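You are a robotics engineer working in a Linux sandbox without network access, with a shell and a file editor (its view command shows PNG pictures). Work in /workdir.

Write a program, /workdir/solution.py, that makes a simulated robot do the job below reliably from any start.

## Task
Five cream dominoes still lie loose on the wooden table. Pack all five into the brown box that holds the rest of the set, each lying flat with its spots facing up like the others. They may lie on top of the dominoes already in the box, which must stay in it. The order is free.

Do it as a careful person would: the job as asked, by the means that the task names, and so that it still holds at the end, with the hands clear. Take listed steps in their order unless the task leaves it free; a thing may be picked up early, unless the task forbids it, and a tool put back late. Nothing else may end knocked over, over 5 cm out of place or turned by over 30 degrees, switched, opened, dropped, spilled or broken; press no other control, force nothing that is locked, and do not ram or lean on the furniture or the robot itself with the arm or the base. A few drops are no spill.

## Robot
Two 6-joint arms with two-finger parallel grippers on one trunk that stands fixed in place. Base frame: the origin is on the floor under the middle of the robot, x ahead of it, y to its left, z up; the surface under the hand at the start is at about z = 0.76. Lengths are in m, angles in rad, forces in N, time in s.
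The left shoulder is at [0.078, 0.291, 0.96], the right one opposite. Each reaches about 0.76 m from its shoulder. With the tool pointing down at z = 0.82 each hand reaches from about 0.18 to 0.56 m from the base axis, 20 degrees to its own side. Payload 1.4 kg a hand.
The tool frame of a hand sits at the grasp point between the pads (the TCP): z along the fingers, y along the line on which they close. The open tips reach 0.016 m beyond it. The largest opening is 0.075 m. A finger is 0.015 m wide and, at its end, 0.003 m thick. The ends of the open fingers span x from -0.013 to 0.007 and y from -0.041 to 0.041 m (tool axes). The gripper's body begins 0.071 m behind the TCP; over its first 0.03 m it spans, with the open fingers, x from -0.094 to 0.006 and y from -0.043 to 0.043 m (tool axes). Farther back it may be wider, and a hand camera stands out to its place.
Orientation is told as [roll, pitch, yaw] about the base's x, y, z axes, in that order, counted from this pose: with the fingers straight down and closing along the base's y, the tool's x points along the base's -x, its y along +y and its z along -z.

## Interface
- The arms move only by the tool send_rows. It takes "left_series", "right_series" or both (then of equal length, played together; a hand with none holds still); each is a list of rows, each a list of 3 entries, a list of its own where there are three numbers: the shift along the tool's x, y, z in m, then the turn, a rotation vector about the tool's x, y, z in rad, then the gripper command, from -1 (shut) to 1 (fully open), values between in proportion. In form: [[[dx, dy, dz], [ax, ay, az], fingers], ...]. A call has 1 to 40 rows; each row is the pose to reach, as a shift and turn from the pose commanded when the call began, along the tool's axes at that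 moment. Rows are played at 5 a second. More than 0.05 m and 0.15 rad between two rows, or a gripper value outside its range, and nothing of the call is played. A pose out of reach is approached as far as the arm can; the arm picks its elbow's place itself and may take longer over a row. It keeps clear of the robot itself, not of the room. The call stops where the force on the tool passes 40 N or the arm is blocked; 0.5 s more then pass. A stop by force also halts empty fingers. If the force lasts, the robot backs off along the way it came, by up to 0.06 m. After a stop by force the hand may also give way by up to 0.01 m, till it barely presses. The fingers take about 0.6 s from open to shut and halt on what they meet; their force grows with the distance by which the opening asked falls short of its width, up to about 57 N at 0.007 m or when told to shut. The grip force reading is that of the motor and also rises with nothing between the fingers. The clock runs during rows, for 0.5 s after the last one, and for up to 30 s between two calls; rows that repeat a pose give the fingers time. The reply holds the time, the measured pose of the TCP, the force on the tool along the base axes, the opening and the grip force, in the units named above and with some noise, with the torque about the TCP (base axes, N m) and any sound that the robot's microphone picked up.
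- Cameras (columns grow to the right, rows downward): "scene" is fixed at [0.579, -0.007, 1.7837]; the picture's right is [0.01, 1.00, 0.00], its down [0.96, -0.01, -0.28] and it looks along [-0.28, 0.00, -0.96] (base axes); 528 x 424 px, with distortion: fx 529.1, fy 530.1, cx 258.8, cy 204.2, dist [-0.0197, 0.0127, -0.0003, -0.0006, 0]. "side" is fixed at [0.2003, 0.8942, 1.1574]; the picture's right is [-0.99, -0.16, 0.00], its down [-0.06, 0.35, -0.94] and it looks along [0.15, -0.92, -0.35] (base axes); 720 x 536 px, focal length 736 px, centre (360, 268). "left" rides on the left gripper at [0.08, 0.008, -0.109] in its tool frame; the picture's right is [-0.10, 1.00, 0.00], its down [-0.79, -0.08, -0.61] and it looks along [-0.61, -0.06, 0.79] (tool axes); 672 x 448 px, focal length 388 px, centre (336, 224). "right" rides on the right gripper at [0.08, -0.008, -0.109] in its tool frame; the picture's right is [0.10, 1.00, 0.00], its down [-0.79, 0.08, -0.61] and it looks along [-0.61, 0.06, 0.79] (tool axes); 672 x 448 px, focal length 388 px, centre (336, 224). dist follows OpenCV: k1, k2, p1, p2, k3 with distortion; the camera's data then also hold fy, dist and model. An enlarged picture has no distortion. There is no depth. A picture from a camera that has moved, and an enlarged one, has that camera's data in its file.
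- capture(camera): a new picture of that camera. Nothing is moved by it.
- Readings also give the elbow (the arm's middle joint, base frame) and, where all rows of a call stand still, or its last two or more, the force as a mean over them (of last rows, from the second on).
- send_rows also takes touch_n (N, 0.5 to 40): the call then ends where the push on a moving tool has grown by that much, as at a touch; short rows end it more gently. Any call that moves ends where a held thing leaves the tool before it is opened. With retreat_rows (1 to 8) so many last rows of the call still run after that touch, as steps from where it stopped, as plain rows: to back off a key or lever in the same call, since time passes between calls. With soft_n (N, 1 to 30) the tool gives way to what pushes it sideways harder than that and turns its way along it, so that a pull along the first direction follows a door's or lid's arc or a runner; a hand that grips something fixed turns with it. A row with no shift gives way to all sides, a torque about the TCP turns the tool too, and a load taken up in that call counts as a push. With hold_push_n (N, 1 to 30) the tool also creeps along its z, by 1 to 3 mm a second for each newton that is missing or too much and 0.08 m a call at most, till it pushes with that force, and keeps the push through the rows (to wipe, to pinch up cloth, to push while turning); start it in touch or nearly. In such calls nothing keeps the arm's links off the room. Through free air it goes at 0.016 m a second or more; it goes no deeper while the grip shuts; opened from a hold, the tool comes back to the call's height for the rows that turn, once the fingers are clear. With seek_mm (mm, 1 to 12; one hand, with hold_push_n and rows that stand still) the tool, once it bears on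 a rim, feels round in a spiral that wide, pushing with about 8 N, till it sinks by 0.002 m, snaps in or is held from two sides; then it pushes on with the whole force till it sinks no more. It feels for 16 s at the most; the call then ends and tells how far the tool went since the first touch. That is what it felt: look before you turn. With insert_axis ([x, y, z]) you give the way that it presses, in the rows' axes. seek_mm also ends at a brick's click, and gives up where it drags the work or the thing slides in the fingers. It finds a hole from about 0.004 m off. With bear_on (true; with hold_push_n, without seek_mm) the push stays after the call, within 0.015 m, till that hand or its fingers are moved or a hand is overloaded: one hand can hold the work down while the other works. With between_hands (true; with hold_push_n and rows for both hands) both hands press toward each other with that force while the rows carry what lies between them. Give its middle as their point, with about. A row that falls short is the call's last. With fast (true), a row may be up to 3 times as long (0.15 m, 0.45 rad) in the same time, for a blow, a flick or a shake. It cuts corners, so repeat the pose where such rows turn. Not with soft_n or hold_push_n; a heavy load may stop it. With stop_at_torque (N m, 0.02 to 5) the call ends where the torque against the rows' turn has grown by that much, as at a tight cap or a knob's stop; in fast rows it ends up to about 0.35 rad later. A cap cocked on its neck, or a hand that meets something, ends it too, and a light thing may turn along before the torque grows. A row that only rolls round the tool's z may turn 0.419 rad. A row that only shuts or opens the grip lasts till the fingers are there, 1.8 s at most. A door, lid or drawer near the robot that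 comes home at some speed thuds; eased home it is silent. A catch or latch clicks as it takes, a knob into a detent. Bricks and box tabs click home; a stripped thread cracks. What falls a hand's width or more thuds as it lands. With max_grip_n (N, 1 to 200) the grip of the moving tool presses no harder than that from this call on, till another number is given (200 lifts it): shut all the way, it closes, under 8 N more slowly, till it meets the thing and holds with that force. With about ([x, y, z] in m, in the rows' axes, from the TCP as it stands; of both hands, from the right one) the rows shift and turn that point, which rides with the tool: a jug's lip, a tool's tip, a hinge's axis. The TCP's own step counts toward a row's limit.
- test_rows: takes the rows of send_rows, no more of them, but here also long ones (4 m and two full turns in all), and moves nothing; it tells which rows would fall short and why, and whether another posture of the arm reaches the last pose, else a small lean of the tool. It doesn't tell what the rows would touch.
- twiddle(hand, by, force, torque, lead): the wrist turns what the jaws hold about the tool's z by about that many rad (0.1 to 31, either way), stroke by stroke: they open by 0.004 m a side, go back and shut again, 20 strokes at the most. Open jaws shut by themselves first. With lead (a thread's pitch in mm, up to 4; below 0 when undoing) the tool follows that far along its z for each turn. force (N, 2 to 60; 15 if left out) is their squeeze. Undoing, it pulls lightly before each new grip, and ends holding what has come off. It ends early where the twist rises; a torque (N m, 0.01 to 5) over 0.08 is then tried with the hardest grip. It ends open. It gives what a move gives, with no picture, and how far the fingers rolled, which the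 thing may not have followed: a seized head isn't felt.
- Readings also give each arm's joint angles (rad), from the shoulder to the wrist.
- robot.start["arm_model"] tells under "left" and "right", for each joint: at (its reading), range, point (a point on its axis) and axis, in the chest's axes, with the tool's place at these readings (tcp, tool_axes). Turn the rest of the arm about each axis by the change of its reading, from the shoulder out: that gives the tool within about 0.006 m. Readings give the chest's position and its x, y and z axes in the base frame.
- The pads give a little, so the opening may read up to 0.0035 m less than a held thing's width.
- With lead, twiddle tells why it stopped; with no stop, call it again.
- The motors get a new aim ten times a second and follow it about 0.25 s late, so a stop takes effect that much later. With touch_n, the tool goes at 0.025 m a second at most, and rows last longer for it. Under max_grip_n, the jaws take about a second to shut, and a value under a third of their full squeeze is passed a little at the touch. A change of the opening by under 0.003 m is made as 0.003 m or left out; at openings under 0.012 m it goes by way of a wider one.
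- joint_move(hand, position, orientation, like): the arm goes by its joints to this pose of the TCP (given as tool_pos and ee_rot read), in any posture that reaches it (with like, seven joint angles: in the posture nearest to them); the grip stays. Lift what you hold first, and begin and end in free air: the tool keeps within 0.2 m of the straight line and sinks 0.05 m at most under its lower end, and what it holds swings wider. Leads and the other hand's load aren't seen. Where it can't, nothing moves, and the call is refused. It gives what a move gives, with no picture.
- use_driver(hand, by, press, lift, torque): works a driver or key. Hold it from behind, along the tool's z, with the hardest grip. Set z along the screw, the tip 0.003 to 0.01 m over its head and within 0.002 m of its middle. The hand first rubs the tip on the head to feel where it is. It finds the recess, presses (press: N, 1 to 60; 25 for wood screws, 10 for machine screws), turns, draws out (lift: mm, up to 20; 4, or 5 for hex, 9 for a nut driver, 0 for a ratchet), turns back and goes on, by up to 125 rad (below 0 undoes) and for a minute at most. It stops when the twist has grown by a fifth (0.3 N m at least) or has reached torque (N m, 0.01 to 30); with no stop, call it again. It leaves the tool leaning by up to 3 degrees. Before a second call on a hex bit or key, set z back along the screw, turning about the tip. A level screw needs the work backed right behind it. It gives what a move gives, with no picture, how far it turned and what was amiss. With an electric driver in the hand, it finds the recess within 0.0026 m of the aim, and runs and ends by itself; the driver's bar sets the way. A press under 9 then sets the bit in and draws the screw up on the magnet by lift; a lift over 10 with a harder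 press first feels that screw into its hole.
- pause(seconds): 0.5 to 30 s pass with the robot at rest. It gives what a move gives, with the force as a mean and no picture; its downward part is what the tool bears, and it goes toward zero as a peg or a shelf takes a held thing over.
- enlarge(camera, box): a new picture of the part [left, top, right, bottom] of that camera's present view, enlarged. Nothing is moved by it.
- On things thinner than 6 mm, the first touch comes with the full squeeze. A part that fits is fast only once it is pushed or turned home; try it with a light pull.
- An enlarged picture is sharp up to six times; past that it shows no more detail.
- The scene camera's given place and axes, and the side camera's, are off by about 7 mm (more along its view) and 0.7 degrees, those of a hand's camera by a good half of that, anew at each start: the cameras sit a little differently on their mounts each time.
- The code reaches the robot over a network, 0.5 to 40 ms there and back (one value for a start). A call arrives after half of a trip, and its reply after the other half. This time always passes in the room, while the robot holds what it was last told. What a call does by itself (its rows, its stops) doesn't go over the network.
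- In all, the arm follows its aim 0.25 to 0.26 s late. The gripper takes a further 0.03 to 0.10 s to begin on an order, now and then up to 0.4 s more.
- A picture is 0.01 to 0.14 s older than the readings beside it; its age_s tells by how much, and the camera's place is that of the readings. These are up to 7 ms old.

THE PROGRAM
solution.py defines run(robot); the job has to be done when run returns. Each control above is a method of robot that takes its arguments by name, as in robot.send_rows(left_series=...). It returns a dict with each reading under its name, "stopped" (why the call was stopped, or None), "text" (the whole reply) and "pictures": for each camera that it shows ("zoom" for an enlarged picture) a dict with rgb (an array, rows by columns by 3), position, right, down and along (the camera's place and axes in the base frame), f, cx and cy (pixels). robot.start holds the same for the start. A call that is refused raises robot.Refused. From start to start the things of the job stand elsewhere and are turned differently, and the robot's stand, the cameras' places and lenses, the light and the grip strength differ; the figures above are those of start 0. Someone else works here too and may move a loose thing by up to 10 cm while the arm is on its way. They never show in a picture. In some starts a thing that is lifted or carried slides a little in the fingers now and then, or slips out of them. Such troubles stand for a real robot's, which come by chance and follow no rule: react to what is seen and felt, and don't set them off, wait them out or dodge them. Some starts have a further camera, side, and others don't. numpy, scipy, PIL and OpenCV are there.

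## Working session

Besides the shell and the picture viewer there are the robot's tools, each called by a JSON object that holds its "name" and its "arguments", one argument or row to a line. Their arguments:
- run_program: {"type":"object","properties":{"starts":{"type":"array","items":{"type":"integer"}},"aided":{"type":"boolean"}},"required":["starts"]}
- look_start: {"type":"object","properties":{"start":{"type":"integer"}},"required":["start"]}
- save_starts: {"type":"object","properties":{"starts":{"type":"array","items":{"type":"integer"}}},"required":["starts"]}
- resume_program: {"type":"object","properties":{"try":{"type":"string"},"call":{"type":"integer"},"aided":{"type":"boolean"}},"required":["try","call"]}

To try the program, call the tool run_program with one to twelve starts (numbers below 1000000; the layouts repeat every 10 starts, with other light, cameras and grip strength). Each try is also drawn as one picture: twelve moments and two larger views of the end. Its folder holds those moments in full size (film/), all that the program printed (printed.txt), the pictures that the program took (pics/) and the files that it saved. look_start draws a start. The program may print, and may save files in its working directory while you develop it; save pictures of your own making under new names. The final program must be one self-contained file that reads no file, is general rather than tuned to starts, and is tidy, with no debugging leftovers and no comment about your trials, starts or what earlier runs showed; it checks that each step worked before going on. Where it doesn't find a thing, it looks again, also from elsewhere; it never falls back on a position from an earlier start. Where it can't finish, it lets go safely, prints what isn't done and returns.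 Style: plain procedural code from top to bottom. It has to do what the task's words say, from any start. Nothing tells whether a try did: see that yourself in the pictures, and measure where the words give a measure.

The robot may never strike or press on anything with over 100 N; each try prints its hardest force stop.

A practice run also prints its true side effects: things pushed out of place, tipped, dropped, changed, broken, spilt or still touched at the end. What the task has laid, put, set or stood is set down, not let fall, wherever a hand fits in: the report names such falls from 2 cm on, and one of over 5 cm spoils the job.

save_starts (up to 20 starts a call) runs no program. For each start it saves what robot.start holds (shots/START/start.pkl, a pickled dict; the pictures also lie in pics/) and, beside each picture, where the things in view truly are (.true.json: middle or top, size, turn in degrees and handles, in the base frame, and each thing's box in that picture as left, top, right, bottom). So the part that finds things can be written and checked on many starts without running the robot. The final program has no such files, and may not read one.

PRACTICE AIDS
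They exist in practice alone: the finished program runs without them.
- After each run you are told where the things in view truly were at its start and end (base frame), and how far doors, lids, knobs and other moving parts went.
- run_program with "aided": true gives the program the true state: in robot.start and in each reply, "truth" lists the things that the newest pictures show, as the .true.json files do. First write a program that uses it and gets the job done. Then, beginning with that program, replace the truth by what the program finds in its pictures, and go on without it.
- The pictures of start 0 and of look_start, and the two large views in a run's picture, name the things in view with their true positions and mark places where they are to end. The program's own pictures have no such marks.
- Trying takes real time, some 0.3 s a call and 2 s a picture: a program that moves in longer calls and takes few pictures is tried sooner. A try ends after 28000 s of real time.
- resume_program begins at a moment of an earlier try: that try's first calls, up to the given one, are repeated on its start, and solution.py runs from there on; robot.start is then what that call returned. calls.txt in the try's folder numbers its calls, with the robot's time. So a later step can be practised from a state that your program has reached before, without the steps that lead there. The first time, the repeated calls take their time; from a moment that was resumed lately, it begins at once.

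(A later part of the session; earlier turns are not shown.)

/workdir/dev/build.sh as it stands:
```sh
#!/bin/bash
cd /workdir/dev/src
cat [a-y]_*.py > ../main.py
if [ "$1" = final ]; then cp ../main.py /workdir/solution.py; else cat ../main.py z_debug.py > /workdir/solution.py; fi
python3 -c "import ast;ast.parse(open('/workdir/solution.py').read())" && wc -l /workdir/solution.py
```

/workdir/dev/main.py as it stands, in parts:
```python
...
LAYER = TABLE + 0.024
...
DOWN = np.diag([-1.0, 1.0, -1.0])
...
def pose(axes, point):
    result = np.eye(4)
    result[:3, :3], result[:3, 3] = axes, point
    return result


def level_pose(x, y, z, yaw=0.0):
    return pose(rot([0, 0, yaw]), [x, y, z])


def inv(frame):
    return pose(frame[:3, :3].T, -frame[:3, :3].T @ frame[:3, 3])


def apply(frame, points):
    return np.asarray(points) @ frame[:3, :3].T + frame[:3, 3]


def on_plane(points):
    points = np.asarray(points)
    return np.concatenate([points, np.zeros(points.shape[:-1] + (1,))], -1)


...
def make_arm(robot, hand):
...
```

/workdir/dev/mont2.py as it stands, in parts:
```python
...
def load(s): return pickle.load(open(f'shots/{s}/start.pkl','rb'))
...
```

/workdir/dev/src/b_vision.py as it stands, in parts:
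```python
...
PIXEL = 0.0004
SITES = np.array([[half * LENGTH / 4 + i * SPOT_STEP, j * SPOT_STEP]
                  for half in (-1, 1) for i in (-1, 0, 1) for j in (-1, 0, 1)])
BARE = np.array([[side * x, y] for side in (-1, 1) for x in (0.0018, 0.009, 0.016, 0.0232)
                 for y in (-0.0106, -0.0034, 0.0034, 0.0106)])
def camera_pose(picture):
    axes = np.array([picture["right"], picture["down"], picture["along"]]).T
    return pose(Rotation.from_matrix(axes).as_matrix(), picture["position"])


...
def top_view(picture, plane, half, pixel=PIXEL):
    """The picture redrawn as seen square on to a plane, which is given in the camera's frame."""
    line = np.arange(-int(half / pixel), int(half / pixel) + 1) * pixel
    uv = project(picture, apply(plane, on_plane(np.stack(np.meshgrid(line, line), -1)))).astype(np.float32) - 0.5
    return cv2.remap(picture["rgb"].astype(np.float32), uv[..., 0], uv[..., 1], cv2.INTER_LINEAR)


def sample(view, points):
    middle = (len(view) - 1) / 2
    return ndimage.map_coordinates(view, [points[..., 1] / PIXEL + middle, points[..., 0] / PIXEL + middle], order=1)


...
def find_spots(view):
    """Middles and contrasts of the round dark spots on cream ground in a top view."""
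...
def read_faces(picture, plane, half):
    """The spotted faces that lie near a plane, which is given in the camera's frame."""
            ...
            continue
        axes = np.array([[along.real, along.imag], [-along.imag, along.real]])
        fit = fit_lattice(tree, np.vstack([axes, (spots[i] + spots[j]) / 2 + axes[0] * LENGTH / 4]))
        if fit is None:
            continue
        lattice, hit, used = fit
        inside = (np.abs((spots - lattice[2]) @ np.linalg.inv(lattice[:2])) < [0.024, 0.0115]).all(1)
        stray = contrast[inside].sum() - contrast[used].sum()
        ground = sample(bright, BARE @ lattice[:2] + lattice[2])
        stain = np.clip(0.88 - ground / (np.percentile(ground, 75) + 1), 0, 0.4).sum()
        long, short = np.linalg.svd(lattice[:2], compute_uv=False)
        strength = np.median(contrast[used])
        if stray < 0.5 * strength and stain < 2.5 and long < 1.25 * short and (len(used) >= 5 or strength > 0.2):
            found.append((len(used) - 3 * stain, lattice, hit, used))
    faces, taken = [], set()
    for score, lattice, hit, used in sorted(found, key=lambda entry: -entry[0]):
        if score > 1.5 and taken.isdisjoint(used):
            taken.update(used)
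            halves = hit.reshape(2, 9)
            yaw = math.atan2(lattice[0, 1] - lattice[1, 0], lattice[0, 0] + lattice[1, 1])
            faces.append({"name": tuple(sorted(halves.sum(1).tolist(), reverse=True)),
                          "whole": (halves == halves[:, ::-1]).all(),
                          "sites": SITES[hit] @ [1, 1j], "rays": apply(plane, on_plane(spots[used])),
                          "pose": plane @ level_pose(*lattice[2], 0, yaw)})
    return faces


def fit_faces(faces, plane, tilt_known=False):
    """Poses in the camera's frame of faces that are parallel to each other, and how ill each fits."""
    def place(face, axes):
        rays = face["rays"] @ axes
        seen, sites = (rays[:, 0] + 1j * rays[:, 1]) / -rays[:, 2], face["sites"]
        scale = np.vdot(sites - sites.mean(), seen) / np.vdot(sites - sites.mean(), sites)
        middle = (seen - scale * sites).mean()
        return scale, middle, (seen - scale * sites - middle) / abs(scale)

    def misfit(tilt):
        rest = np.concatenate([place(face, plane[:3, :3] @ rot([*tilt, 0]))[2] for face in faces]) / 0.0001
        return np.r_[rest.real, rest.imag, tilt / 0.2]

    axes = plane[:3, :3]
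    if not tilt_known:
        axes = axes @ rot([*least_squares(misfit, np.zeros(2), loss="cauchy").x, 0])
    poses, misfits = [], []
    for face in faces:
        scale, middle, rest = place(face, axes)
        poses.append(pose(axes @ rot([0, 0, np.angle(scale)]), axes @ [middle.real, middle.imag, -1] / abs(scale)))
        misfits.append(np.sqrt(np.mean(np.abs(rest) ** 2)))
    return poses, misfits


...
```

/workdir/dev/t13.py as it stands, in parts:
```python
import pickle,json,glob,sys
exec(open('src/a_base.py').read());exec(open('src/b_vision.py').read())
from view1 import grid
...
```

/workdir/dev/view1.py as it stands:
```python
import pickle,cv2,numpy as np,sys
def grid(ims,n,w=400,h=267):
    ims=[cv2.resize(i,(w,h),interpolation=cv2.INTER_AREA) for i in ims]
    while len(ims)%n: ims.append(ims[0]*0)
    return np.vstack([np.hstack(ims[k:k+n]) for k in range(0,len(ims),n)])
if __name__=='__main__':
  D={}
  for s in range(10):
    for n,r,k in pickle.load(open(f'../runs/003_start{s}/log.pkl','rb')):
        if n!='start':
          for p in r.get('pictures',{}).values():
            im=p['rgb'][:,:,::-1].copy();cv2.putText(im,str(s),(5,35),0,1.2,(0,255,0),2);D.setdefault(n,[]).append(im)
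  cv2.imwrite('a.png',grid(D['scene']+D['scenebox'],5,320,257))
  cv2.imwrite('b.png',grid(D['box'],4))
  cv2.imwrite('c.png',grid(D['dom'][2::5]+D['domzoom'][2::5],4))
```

```bash
cd /workdir/runs/007_start0; head -75 printed.txt | cut -c1-210; grep -n -E "Setback|STOPPED|REFUSED" printed.txt
```

```text
[  5.5 #6] calibrate_mount left [  80.5    2.4 -106.7] calls 6
[ 14.3 #12] calibrate_mount right [  81.1   -7.4 -113. ] calls 4
[ 19.2 #23] survey box (358 32 784.0 y-81 t0.0) faces 20 loose [((9, 9), '(278 -303 770.0 y-77 t0.0)'), ((9, 6), '(506 -162 770.0 y-123 t0.0)'), ((6, 3), '(523 131 770.0 y149 t0.0)'), ((8, 1), '(340 235 770.0 y
[ 19.2 #23] plan_packing right (9, 6) c1.9 w0.025 open 0.049 pitch 0 grasp (-1 0 8.0 y-0 t180.0) slot (393 -71 794.0 y-81 t0.0) tip 0.00 gap 0.016 c1.8 cpu 0.2
[ 30.8 #26] look_in_box err [-12.2  -6.5  -3.6] [ 1.7  2.8 -0.8] bend 1.29 tipz 861.6 checked 9 ours []
[ 30.8 #26] plan_packing right (9, 6) c1.3 w0.025 open 0.049 pitch 0 grasp (-1 0 8.0 y-0 t180.0) slot (382 -18 794.0 y-81 t0.0) tip 0.00 gap 0.016 c1.0 cpu 0.0
[ 34.0 #28] look_at (9, 6) moved=False (506 -162 770.0 y-123 t0.0) tool-in-dom [ 15.4 -14.8  74.8] err [-15.   -3.1  -1.9] [ 1.7  3.  -0.3] bend 0.60
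[ 34.0 #28] plan_packing right (9, 6) c1.4 w0.025 open 0.049 pitch 5 grasp (-0 0 8.5 y-0 t175.0) slot (382 -18 794.0 y-81 t0.0) tip 0.00 gap 0.016 c1.0 cpu 0.0
Setback: the domino is not where it was
[ 47.9 #39] survey box (358 32 784.0 y-81 t0.0) faces 20 loose [((9, 9), '(278 -303 770.0 y-77 t0.0)'), ((9, 6), '(476 -235 770.0 y-117 t0.0)'), (None, '(156 83 770.0 y-90 t0.0)'), ((6, 3), '(523 131 770.0 y149
[ 47.9 #39] plan_packing right (9, 6) c1.6 w0.025 open 0.049 pitch 0 grasp (-1 0 8.0 y-0 t180.0) slot (358 -77 794.0 y-81 t0.0) tip 0.00 gap 0.016 c1.4 cpu 0.2
[ 59.3 #42] look_in_box err [-12.1  -6.6  -3.9] [ 1.8  2.8 -0.8] bend 1.43 tipz 866.1 checked 9 ours []
[ 59.3 #42] plan_packing right (9, 6) c1.2 w0.025 open 0.049 pitch 0 grasp (-1 0 8.0 y-0 t180.0) slot (382 -18 794.0 y-81 t0.0) tip 0.00 gap 0.016 c1.0 cpu 0.0
[ 62.3 #44] look_at (9, 6) moved=False (476 -235 770.0 y-117 t0.0) tool-in-dom [ 16.1 -15.7  72.4] err [-15.3  -0.6  -2. ] [ 1.7  3.2 -0.3] bend 1.09
[ 62.3 #44] plan_packing right (9, 6) c1.2 w0.025 open 0.049 pitch 0 grasp (-1 0 8.0 y-0 t180.0) slot (382 -18 794.0 y-81 t0.0) tip 0.00 gap 0.016 c1.0 cpu 0.0
[ 65.0 #46] look_at (9, 6) moved=False (476 -235 770.0 y-117 t0.0) tool-in-dom [ 7.9 -2.8 18.8] err [-15.7  -0.6  -1.6] [ 1.7  3.  -0.4] bend 1.09
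[ 69.5 #50] settle n=3 miss [-0.4  0.8 -0.7]
[ 69.5 #51] look_at (9, 6) moved=False (476 -235 770.0 y-117 t0.0) tool-in-dom [ 5.7 -0.3 -9.7] err [-15.8  -2.   -2.6] [ 1.7  3.1 -0.5] bend 1.09
[ 73.5 #55] settle n=3 miss [ 0.5  0.3 -0.7]
[ 73.5 #56] look_at (9, 6) moved=False (476 -235 770.0 y-117 t0.0) tool-in-dom [ 5.1  0.7 -8.9] err [-15.8  -2.8  -2.8] [ 1.6  3.  -0.7] bend 1.09
[ 78.6 #59] look_at_held False [1.4 0.7 7.1] [  -0.2    0.2 -179.9] w0.0241
[ 82.3 #61] look_at_held False [1.4 0.7 7.1] [  -0.2    0.2 -179.9] w0.0241
Setback: too little of the box shows
[ 96.9 #70] survey box (358 32 784.0 y-81 t0.0) faces 21 loose [((9, 9), '(278 -303 770.0 y-77 t0.0)'), ((6, 3), '(523 131 770.0 y149 t0.0)'), ((8, 1), '(340 235 770.0 y-92 t0.0)'), ((8, 3), '(403 368 770.0 y13
[ 96.9 #70] plan_packing left (8, 3) c2.0 w0.025 open 0.049 pitch 0 grasp (-1 0 8.0 y-0 t180.0) slot (323 135 794.0 y99 t0.0) tip 0.00 gap 0.016 c1.8 cpu 0.2
[107.0 #73] look_in_box err [-4.2  1.2  0.1] [ 0.6  2.3 -5.4] bend 1.75 tipz 865.7 checked 15 ours ['(376 -27 784.0 y-81 t0.0)']
[107.0 #73] plan_packing left (8, 3) c1.2 w0.025 open 0.049 pitch 0 grasp (-1 0 8.0 y-0 t180.0) slot (356 140 794.0 y99 t0.0) tip 0.00 gap 0.016 c1.0 cpu 0.0
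[110.3 #75] look_at (8, 3) moved=False (403 368 770.0 y132 t0.0) tool-in-dom [16.5 20.5 74.4] err [-7.9 -2.6  0.7] [ 0.2  1.  -5.9] bend 1.57
[110.3 #75] plan_packing left (8, 3) c1.2 w0.025 open 0.049 pitch 0 grasp (-1 0 8.0 y-0 t180.0) slot (356 140 794.0 y99 t0.0) tip 0.00 gap 0.016 c1.0 cpu 0.0
[113.0 #77] look_at (8, 3) moved=False (403 368 770.0 y132 t0.0) tool-in-dom [ 8.   6.6 18. ] err [-7.3 -3.9  1. ] [ 0.1  0.9 -5.9] bend 1.55
[119.5 #83] settle n=5 miss [ 1.6  0.6 -0.2]
[119.5 #84] look_at (8, 3) moved=False (403 368 770.0 y132 t0.0) tool-in-dom [ 4.3 -1.6 -7.9] err [-7.3 -4.   1.3] [ 0.3  1.1 -5.7] bend 1.53
[124.3 #87] look_at_held False [ 2.2 -1.6  8.1] [ -0.3   0.2 179.8] w0.0241
[127.8 #89] look_at_held False [ 2.2 -1.6  8.1] [ -0.3   0.2 179.8] w0.0241
Setback: too little of the box shows
[140.9 #98] survey box (358 32 784.0 y-81 t0.0) faces 22 loose [((9, 9), '(278 -303 770.0 y-77 t0.0)'), ((6, 3), '(523 131 770.0 y149 t0.0)'), ((8, 1), '(340 235 770.0 y-92 t0.0)')]
[140.9 #98] plan_packing right (9, 9) c2.5 w0.025 open 0.049 pitch 0 grasp (1 0 8.0 y180 t180.0) slot (374 34 794.0 y99 t0.0) tip 0.00 gap 0.016 c2.3 cpu 0.3
[152.4 #101] look_in_box err [ -9.  -10.3  -5.5] [ 1.9  2.7 -0.7] bend 0.74 tipz 867.3 checked 19 ours ['(350 146 784.0 y103 t0.0)']
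[152.4 #101] plan_packing right (9, 9) c2.2 w0.025 open 0.049 pitch 0 grasp (1 0 8.0 y180 t180.0) slot (374 34 794.0 y99 t0.0) tip 0.00 gap 0.016 c1.9 cpu 0.1
[163.4 #104] look_at (9, 9) moved=False (278 -303 770.0 y-77 t0.0) tool-in-dom [-27.6 -31.7  75.9] err [-14.    8.6  -0. ] [ 1.4  1.7 -0.4] bend 2.21
[163.4 #104] plan_packing right (9, 9) c2.2 w0.025 open 0.049 pitch 0 grasp (1 0 8.0 y180 t180.0) slot (374 34 794.0 y99 t0.0) tip 0.00 gap 0.016 c1.9 cpu 0.1
[168.2 #107] settle n=2 miss [ 0.6  0.9 -0.1]
[168.2 #108] look_at (9, 9) moved=False (278 -303 770.0 y-77 t0.0) tool-in-dom [-7.7 -6.4 17.8] err [-13.3   7.1   0.9] [ 1.4  1.7 -0.7] bend 2.21
[171.9 #111] settle n=2 miss [ 0.2 -0.   0.7]
[171.9 #112] look_at (9, 9) moved=False (278 -303 770.0 y-77 t0.0) tool-in-dom [-5.1  0.2 -7.2] err [-13.3   7.3   1. ] [ 1.4  1.7 -0.6] bend 2.22
[176.8 #115] look_at_held False [ 1.4 -0.3  8.8] [-0.  -0.  -0.2] w0.0241
[187.6 #118] look_at_held False [ 1.4 -0.3  8.8] [-0.  -0.  -0.2] w0.0241
Setback: too little of the box shows
[203.1 #129] survey box (358 32 784.0 y-81 t0.0) faces 23 loose [((6, 3), '(523 131 770.0 y149 t0.0)'), ((8, 1), '(340 235 770.0 y-92 t0.0)')]
[203.1 #129] plan_packing left (6, 3) c2.7 w0.025 open 0.049 pitch 10 grasp (1 -0 8.9 y-0 t170.0) slot (417 -13 794.0 y99 t0.0) tip 0.00 gap 0.008 c2.2 cpu 0.3
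[213.8 #132] look_in_box err [-6.3  1.8 -2.9] [ 1.   2.5 -5.5] bend 0.87 tipz 864.7 checked 21 ours ['(373 29 784.0 y100 t0.0)']
[213.8 #132] plan_packing left (6, 3) c2.3 w0.025 open 0.049 pitch 10 grasp (1 -0 8.9 y-0 t170.0) slot (331 82 794.0 y99 t0.0) tip 0.00 gap 0.016 c1.8 cpu 0.1
[217.6 #134] look_at (6, 3) moved=False (523 131 770.0 y149 t0.0) tool-in-dom [26.4  8.1 73.1] err [-11.2  -1.3  -0.7] [ 0.6  1.8 -5.8] bend 0.75
[217.6 #134] plan_packing left (6, 3) c2.3 w0.025 open 0.049 pitch 10 grasp (1 -0 8.9 y-0 t170.0) slot (331 82 794.0 y99 t0.0) tip 0.00 gap 0.016 c1.8 cpu 0.1
[220.4 #136] look_at (6, 3) moved=False (523 131 770.0 y149 t0.0) tool-in-dom [ 9.4  1.2 17.6] err [-11.1  -1.1   0.2] [ 0.7  1.8 -5.8] bend 0.68
[226.8 #142] settle n=5 miss [-0.4  0.6  0.1]
[226.8 #143] look_at (6, 3) moved=False (523 131 770.0 y149 t0.0) tool-in-dom [ 5.3 -0.3 -8.5] err [-10.8  -1.2  -0.4] [ 0.6  1.7 -5.8] bend 0.69
[232.8 #146] settle n=1 miss [-0.2  0.2  2.6]
[232.8 #147] look_at_held False [-0.2 -0.4  8.5] [ 15.7  -0.1 179.3] w0.0241
[236.3 #149] look_at_held False [-0.2 -0.4  8.5] [ 15.7  -0.1 179.3] w0.0241
[236.3 #149] look_in_box err [-5.4  2.8  8.8] [ 1.   2.4 -5.7] bend 1.68 tipz 821.3 checked 21 ours ['(373 29 784.0 y100 t0.0)']
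[238.4 #151] look_at_held False [-0.2 -0.4  8.5] [ 15.7  -0.1 179.3] w0.0241
Setback: too little of the box shows
[252.0 #160] survey box (356 31 784.0 y-80 t0.0) faces 24 loose [((8, 1), '(340 235 770.0 y-92 t0.0)')]
[252.0 #160] plan_packing left (8, 1) c2.6 w0.025 open 0.049 pitch 5 grasp (0 0 8.5 y180 t175.0) slot (397 92 794.0 y-80 t0.0) tip 0.00 gap 0.008 c1.8 cpu 0.2
[262.2 #163] look_in_box err [-7.9  1.3 -0.2] [ 0.6  2.5 -5.4] bend 1.34 tipz 855.9 checked 23 ours ['(329 85 793.8 y-80 t0.0)']
[262.2 #163] plan_packing left (8, 1) c2.2 w0.025 open 0.049 pitch 5 grasp (0 0 8.5 y180 t175.0) slot (288 128 794.0 y-80 t0.0) tip 0.00 gap 0.008 c1.4 cpu 0.3
[265.1 #165] look_at (8, 1) moved=False (340 235 770.0 y-92 t0.0) tool-in-dom [-12.  -31.   72.6] err [-5.3 -0.7  1.5] [ 0.9  1.9 -5.9] bend 1.96
[265.1 #165] plan_packing left (8, 1) c2.2 w0.025 open 0.049 pitch 5 grasp (0 0 8.5 y180 t175.0) slot (288 128 794.0 y-80 t0.0) tip 0.00 gap 0.008 c1.4 cpu 0.3
[268.1 #167] look_at (8, 1) moved=False (340 235 770.0 y-92 t0.0) tool-in-dom [-7.6 -7.3 18. ] err [-5.9 -1.3  1.7] [ 0.6  1.8 -5.8] bend 1.98
[270.9 #169] settle n=1 miss [-0.4  0.1 -0.7]
Setback: the domino is not where it was
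[283.6 #178] survey box (356 31 784.0 y-80 t0.0) faces 24 loose [((8, 1), '(340 235 770.0 y-92 t0.0)')]
[283.6 #178] plan_packing left (8, 1) c3.7 w0.025 open 0.049 pitch 0 grasp (-1 0 8.0 y-0 t180.0) slot (288 128 794.0 y100 t0.0) tip 0.00 gap 0.008 c1.4 cpu 0.2
[293.8 #181] look_in_box err [-5.6  1.9 -0.7] [ 0.6  2.4 -5.4] bend 1.84 tipz 864.4 checked 24 ours ['(329 85 793.8 y-80 t0.0)']
9:Setback: the domino is not where it was
23:Setback: too little of the box shows
35:Setback: too little of the box shows
48:Setback: too little of the box shows
63:Setback: too little of the box shows
72:Setback: the domino is not where it was
81:Setback: the domino is not where it was
90:Setback: the domino is not where it was
100:Setback: the domino is not where it was
103:Setback: too little of the box shows
```

View /workdir/runs/007_start0/film.png

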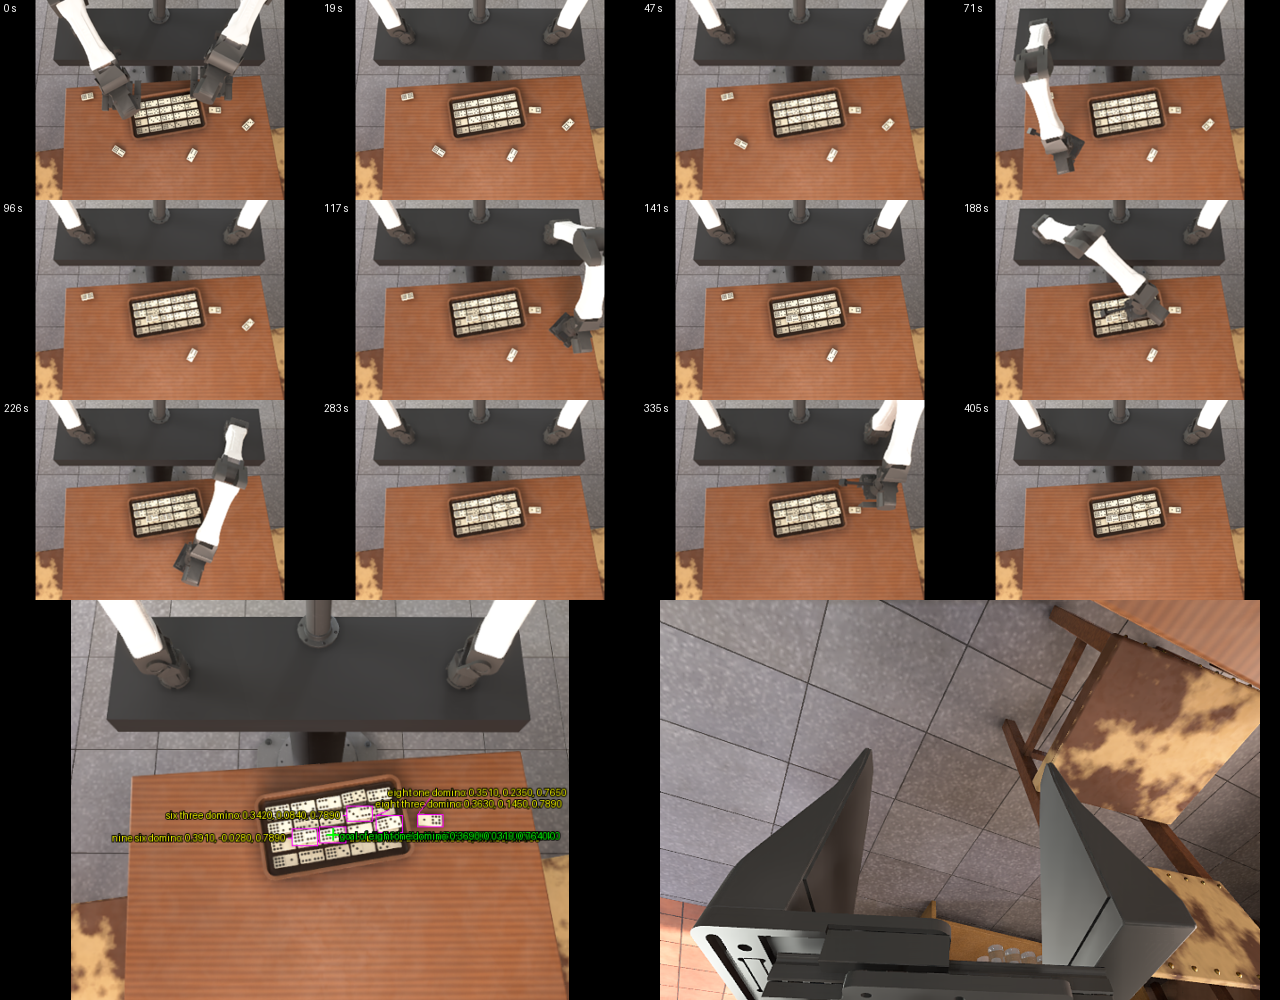

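```bash
cd /workdir/dev; cat > show.py <<'E'
import pickle,sys,cv2,numpy as np
from view1 import grid
run=sys.argv[1];st,L=pickle.load(open(f'../runs/{run}/log.pkl','rb'));ims=[]
for a in sys.argv[2:]:
    k=int(a)-1
    while L[k][0] not in('capture','enlarge'): k+=1
    im=list(L[k][2]['pictures'].values())[0]['rgb'][:,:,::-1].copy();cv2.putText(im,str(k+1),(5,30),0,1,(0,255,0),2);ims.append(im)
n=len(ims);cv2.imwrite('a.png',grid(ims,min(n,3),*((672,448) if n<3 else (480,320))))
E
python3 show.py 007_start0 56 59 61 89 118 149 170 209 239
```

```text
(no output)
```

View /workdir/dev/a.png

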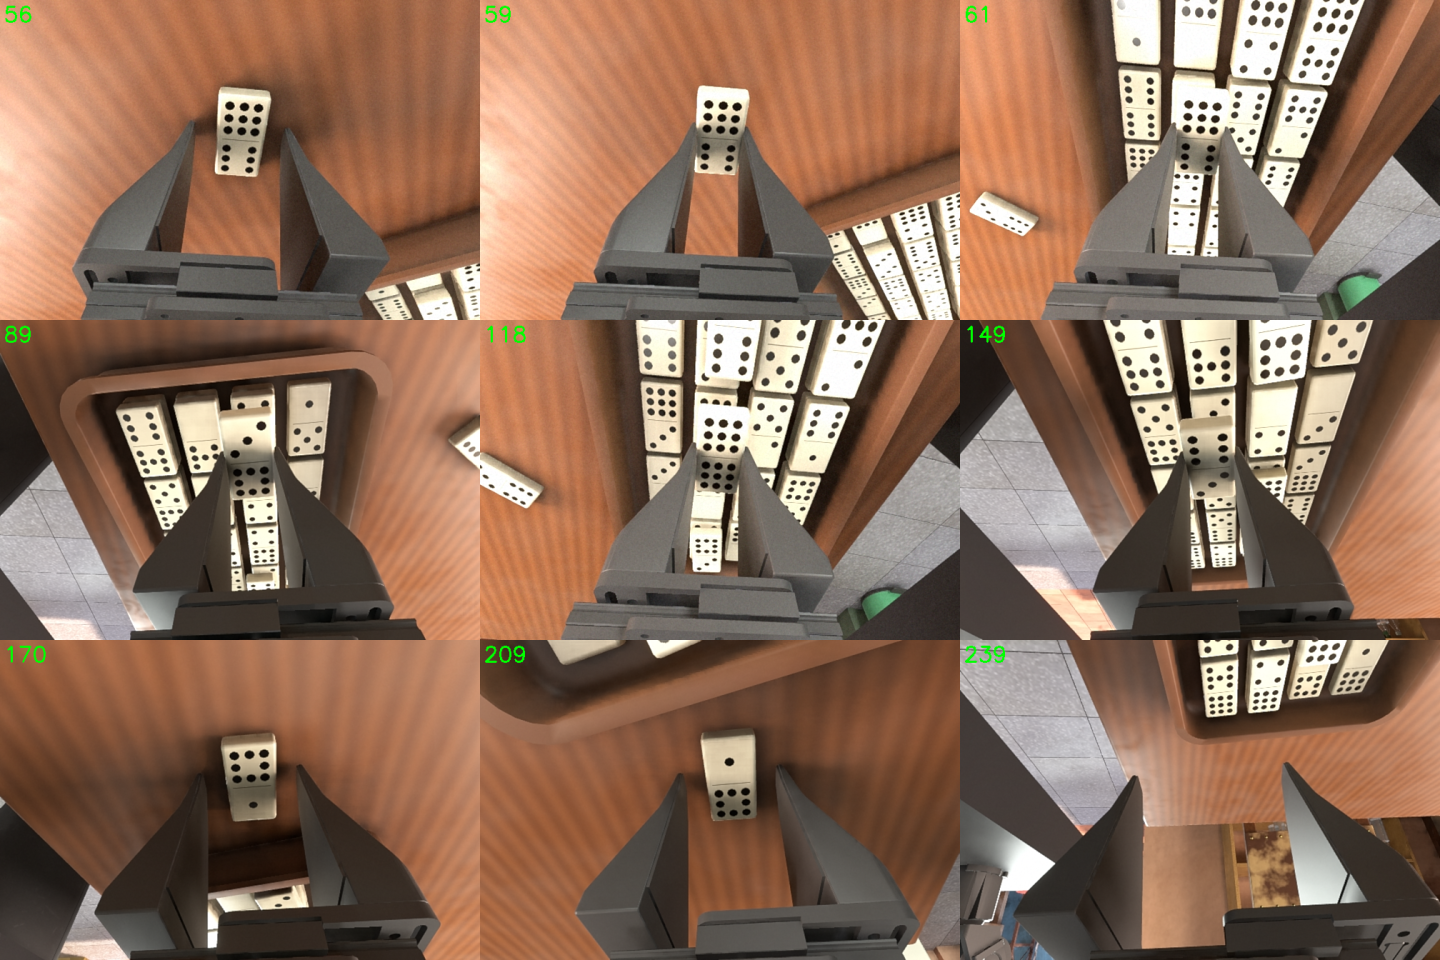

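```bash
cd /workdir/dev/src; python3 - <<'E'
s=open('b_vision.py').read()
a=s.index("        ground = sample(bright, BARE");b=s.index("def fit_faces")
s=s[:a]+'''        halves = hit.reshape(2, 9)
        whole = (halves == halves[:, ::-1]).all()
        # Two patterns in the right places vouch for a face, even in a finger's shadow. Else it must be evenly cream.
        sure = whole and halves.any(1).all()
        ground = sample(bright, BARE @ lattice[:2] + lattice[2])
        stain = np.clip((0.35 if sure else 0.88) - ground / (np.percentile(ground, 75) + 1), 0, 0.4).sum()
        long, short = np.linalg.svd(lattice[:2], compute_uv=False)
        strength = np.median(contrast[used])
        if stray < 0.5 * strength and stain < 2.5 and long < 1.3 * short and (len(used) >= 5 or strength > 0.2):
            yaw = math.atan2(lattice[0, 1] - lattice[1, 0], lattice[0, 0] + lattice[1, 1])
            found.append((len(used) - 3 * stain, used, {
                "name": tuple(sorted(halves.sum(1).tolist(), reverse=True)), "whole": whole,
                "sites": SITES[hit] @ [1, 1j], "rays": apply(plane, on_plane(spots[used])),
                "pose": plane @ level_pose(*lattice[2], 0, yaw)}))
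    faces, taken = [], set()
    for score, used, face in sorted(found, key=lambda entry: -entry[0]):
        if score > 1.5 and taken.isdisjoint(used):
            taken.update(used)
            faces.append(face)
    return faces


'''+s[b:]
s=s.replace("tilt / 0.2]","tilt / 0.06]")
open('b_vision.py','w').write(s)
E
cd ..; ./build.sh; cat > t15.py <<'E'
import pickle,sys
from main import *
from view1 import grid
def drawn(pic,plane,half,faces=None):
    view=top_view(pic,plane,half);im=np.clip(view,0,255).astype(np.uint8)[:,:,::-1].copy();c=(len(im)-1)/2
    for p in find_spots(view)[0]: cv2.circle(im,tuple(np.round(p/PIXEL+c).astype(int)),3,(0,0,255),-1)
    for f in read_faces(pic,plane,half):
        q=apply(inv(plane)@f['pose'],on_plane(np.array([[-1,-1],[1,-1],[1,1],[-1,1]])*[.025,.0125]))[:,:2]
        cv2.polylines(im,[np.round(q/PIXEL+c).astype(np.int32)],True,(0,255,0) if f['whole'] else (255,0,0),2)
    return im
if __name__=='__main__':
  st,L=pickle.load(open('../runs/007_start0/log.pkl','rb'));ims=[]
  for k,dz,half in((59,0.008,0.05),(89,0.008,0.05),(170,0.008,0.05),(209,0.008,0.05),(61,0.043,0.12),(89,0.043,0.12),(118,0.043,0.12),(149,0.043,0.12)):
    h=L[k-1][1]['camera'];pic=L[k-1][2]['pictures'][h]
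    mount=inv(make_arm(type('R',(),{'start':st}),h)['read'])@camera_pose(st['pictures'][h])
    ims.append(drawn(pic,inv(mount)@pose(DOWN,[0,0,dz]),half))
  for s in (5,6,7,8):
    pic=[r for n,r,k in pickle.load(open(f'../runs/003_start{s}/log.pkl','rb')) if n=='scenebox'][0]['pictures']['zoom']
    xy={5:(.409,.064),6:(.437,-.012),7:(.345,.077),8:(.555,.036)}[s]
    ims.append(drawn(pic,inv(camera_pose(pic))@level_pose(*xy,LAYER),0.17))
  cv2.imwrite('a.png',grid(ims,4,380,380))
E
python3 t15.py
```

```text
1043 /workdir/solution.py
```

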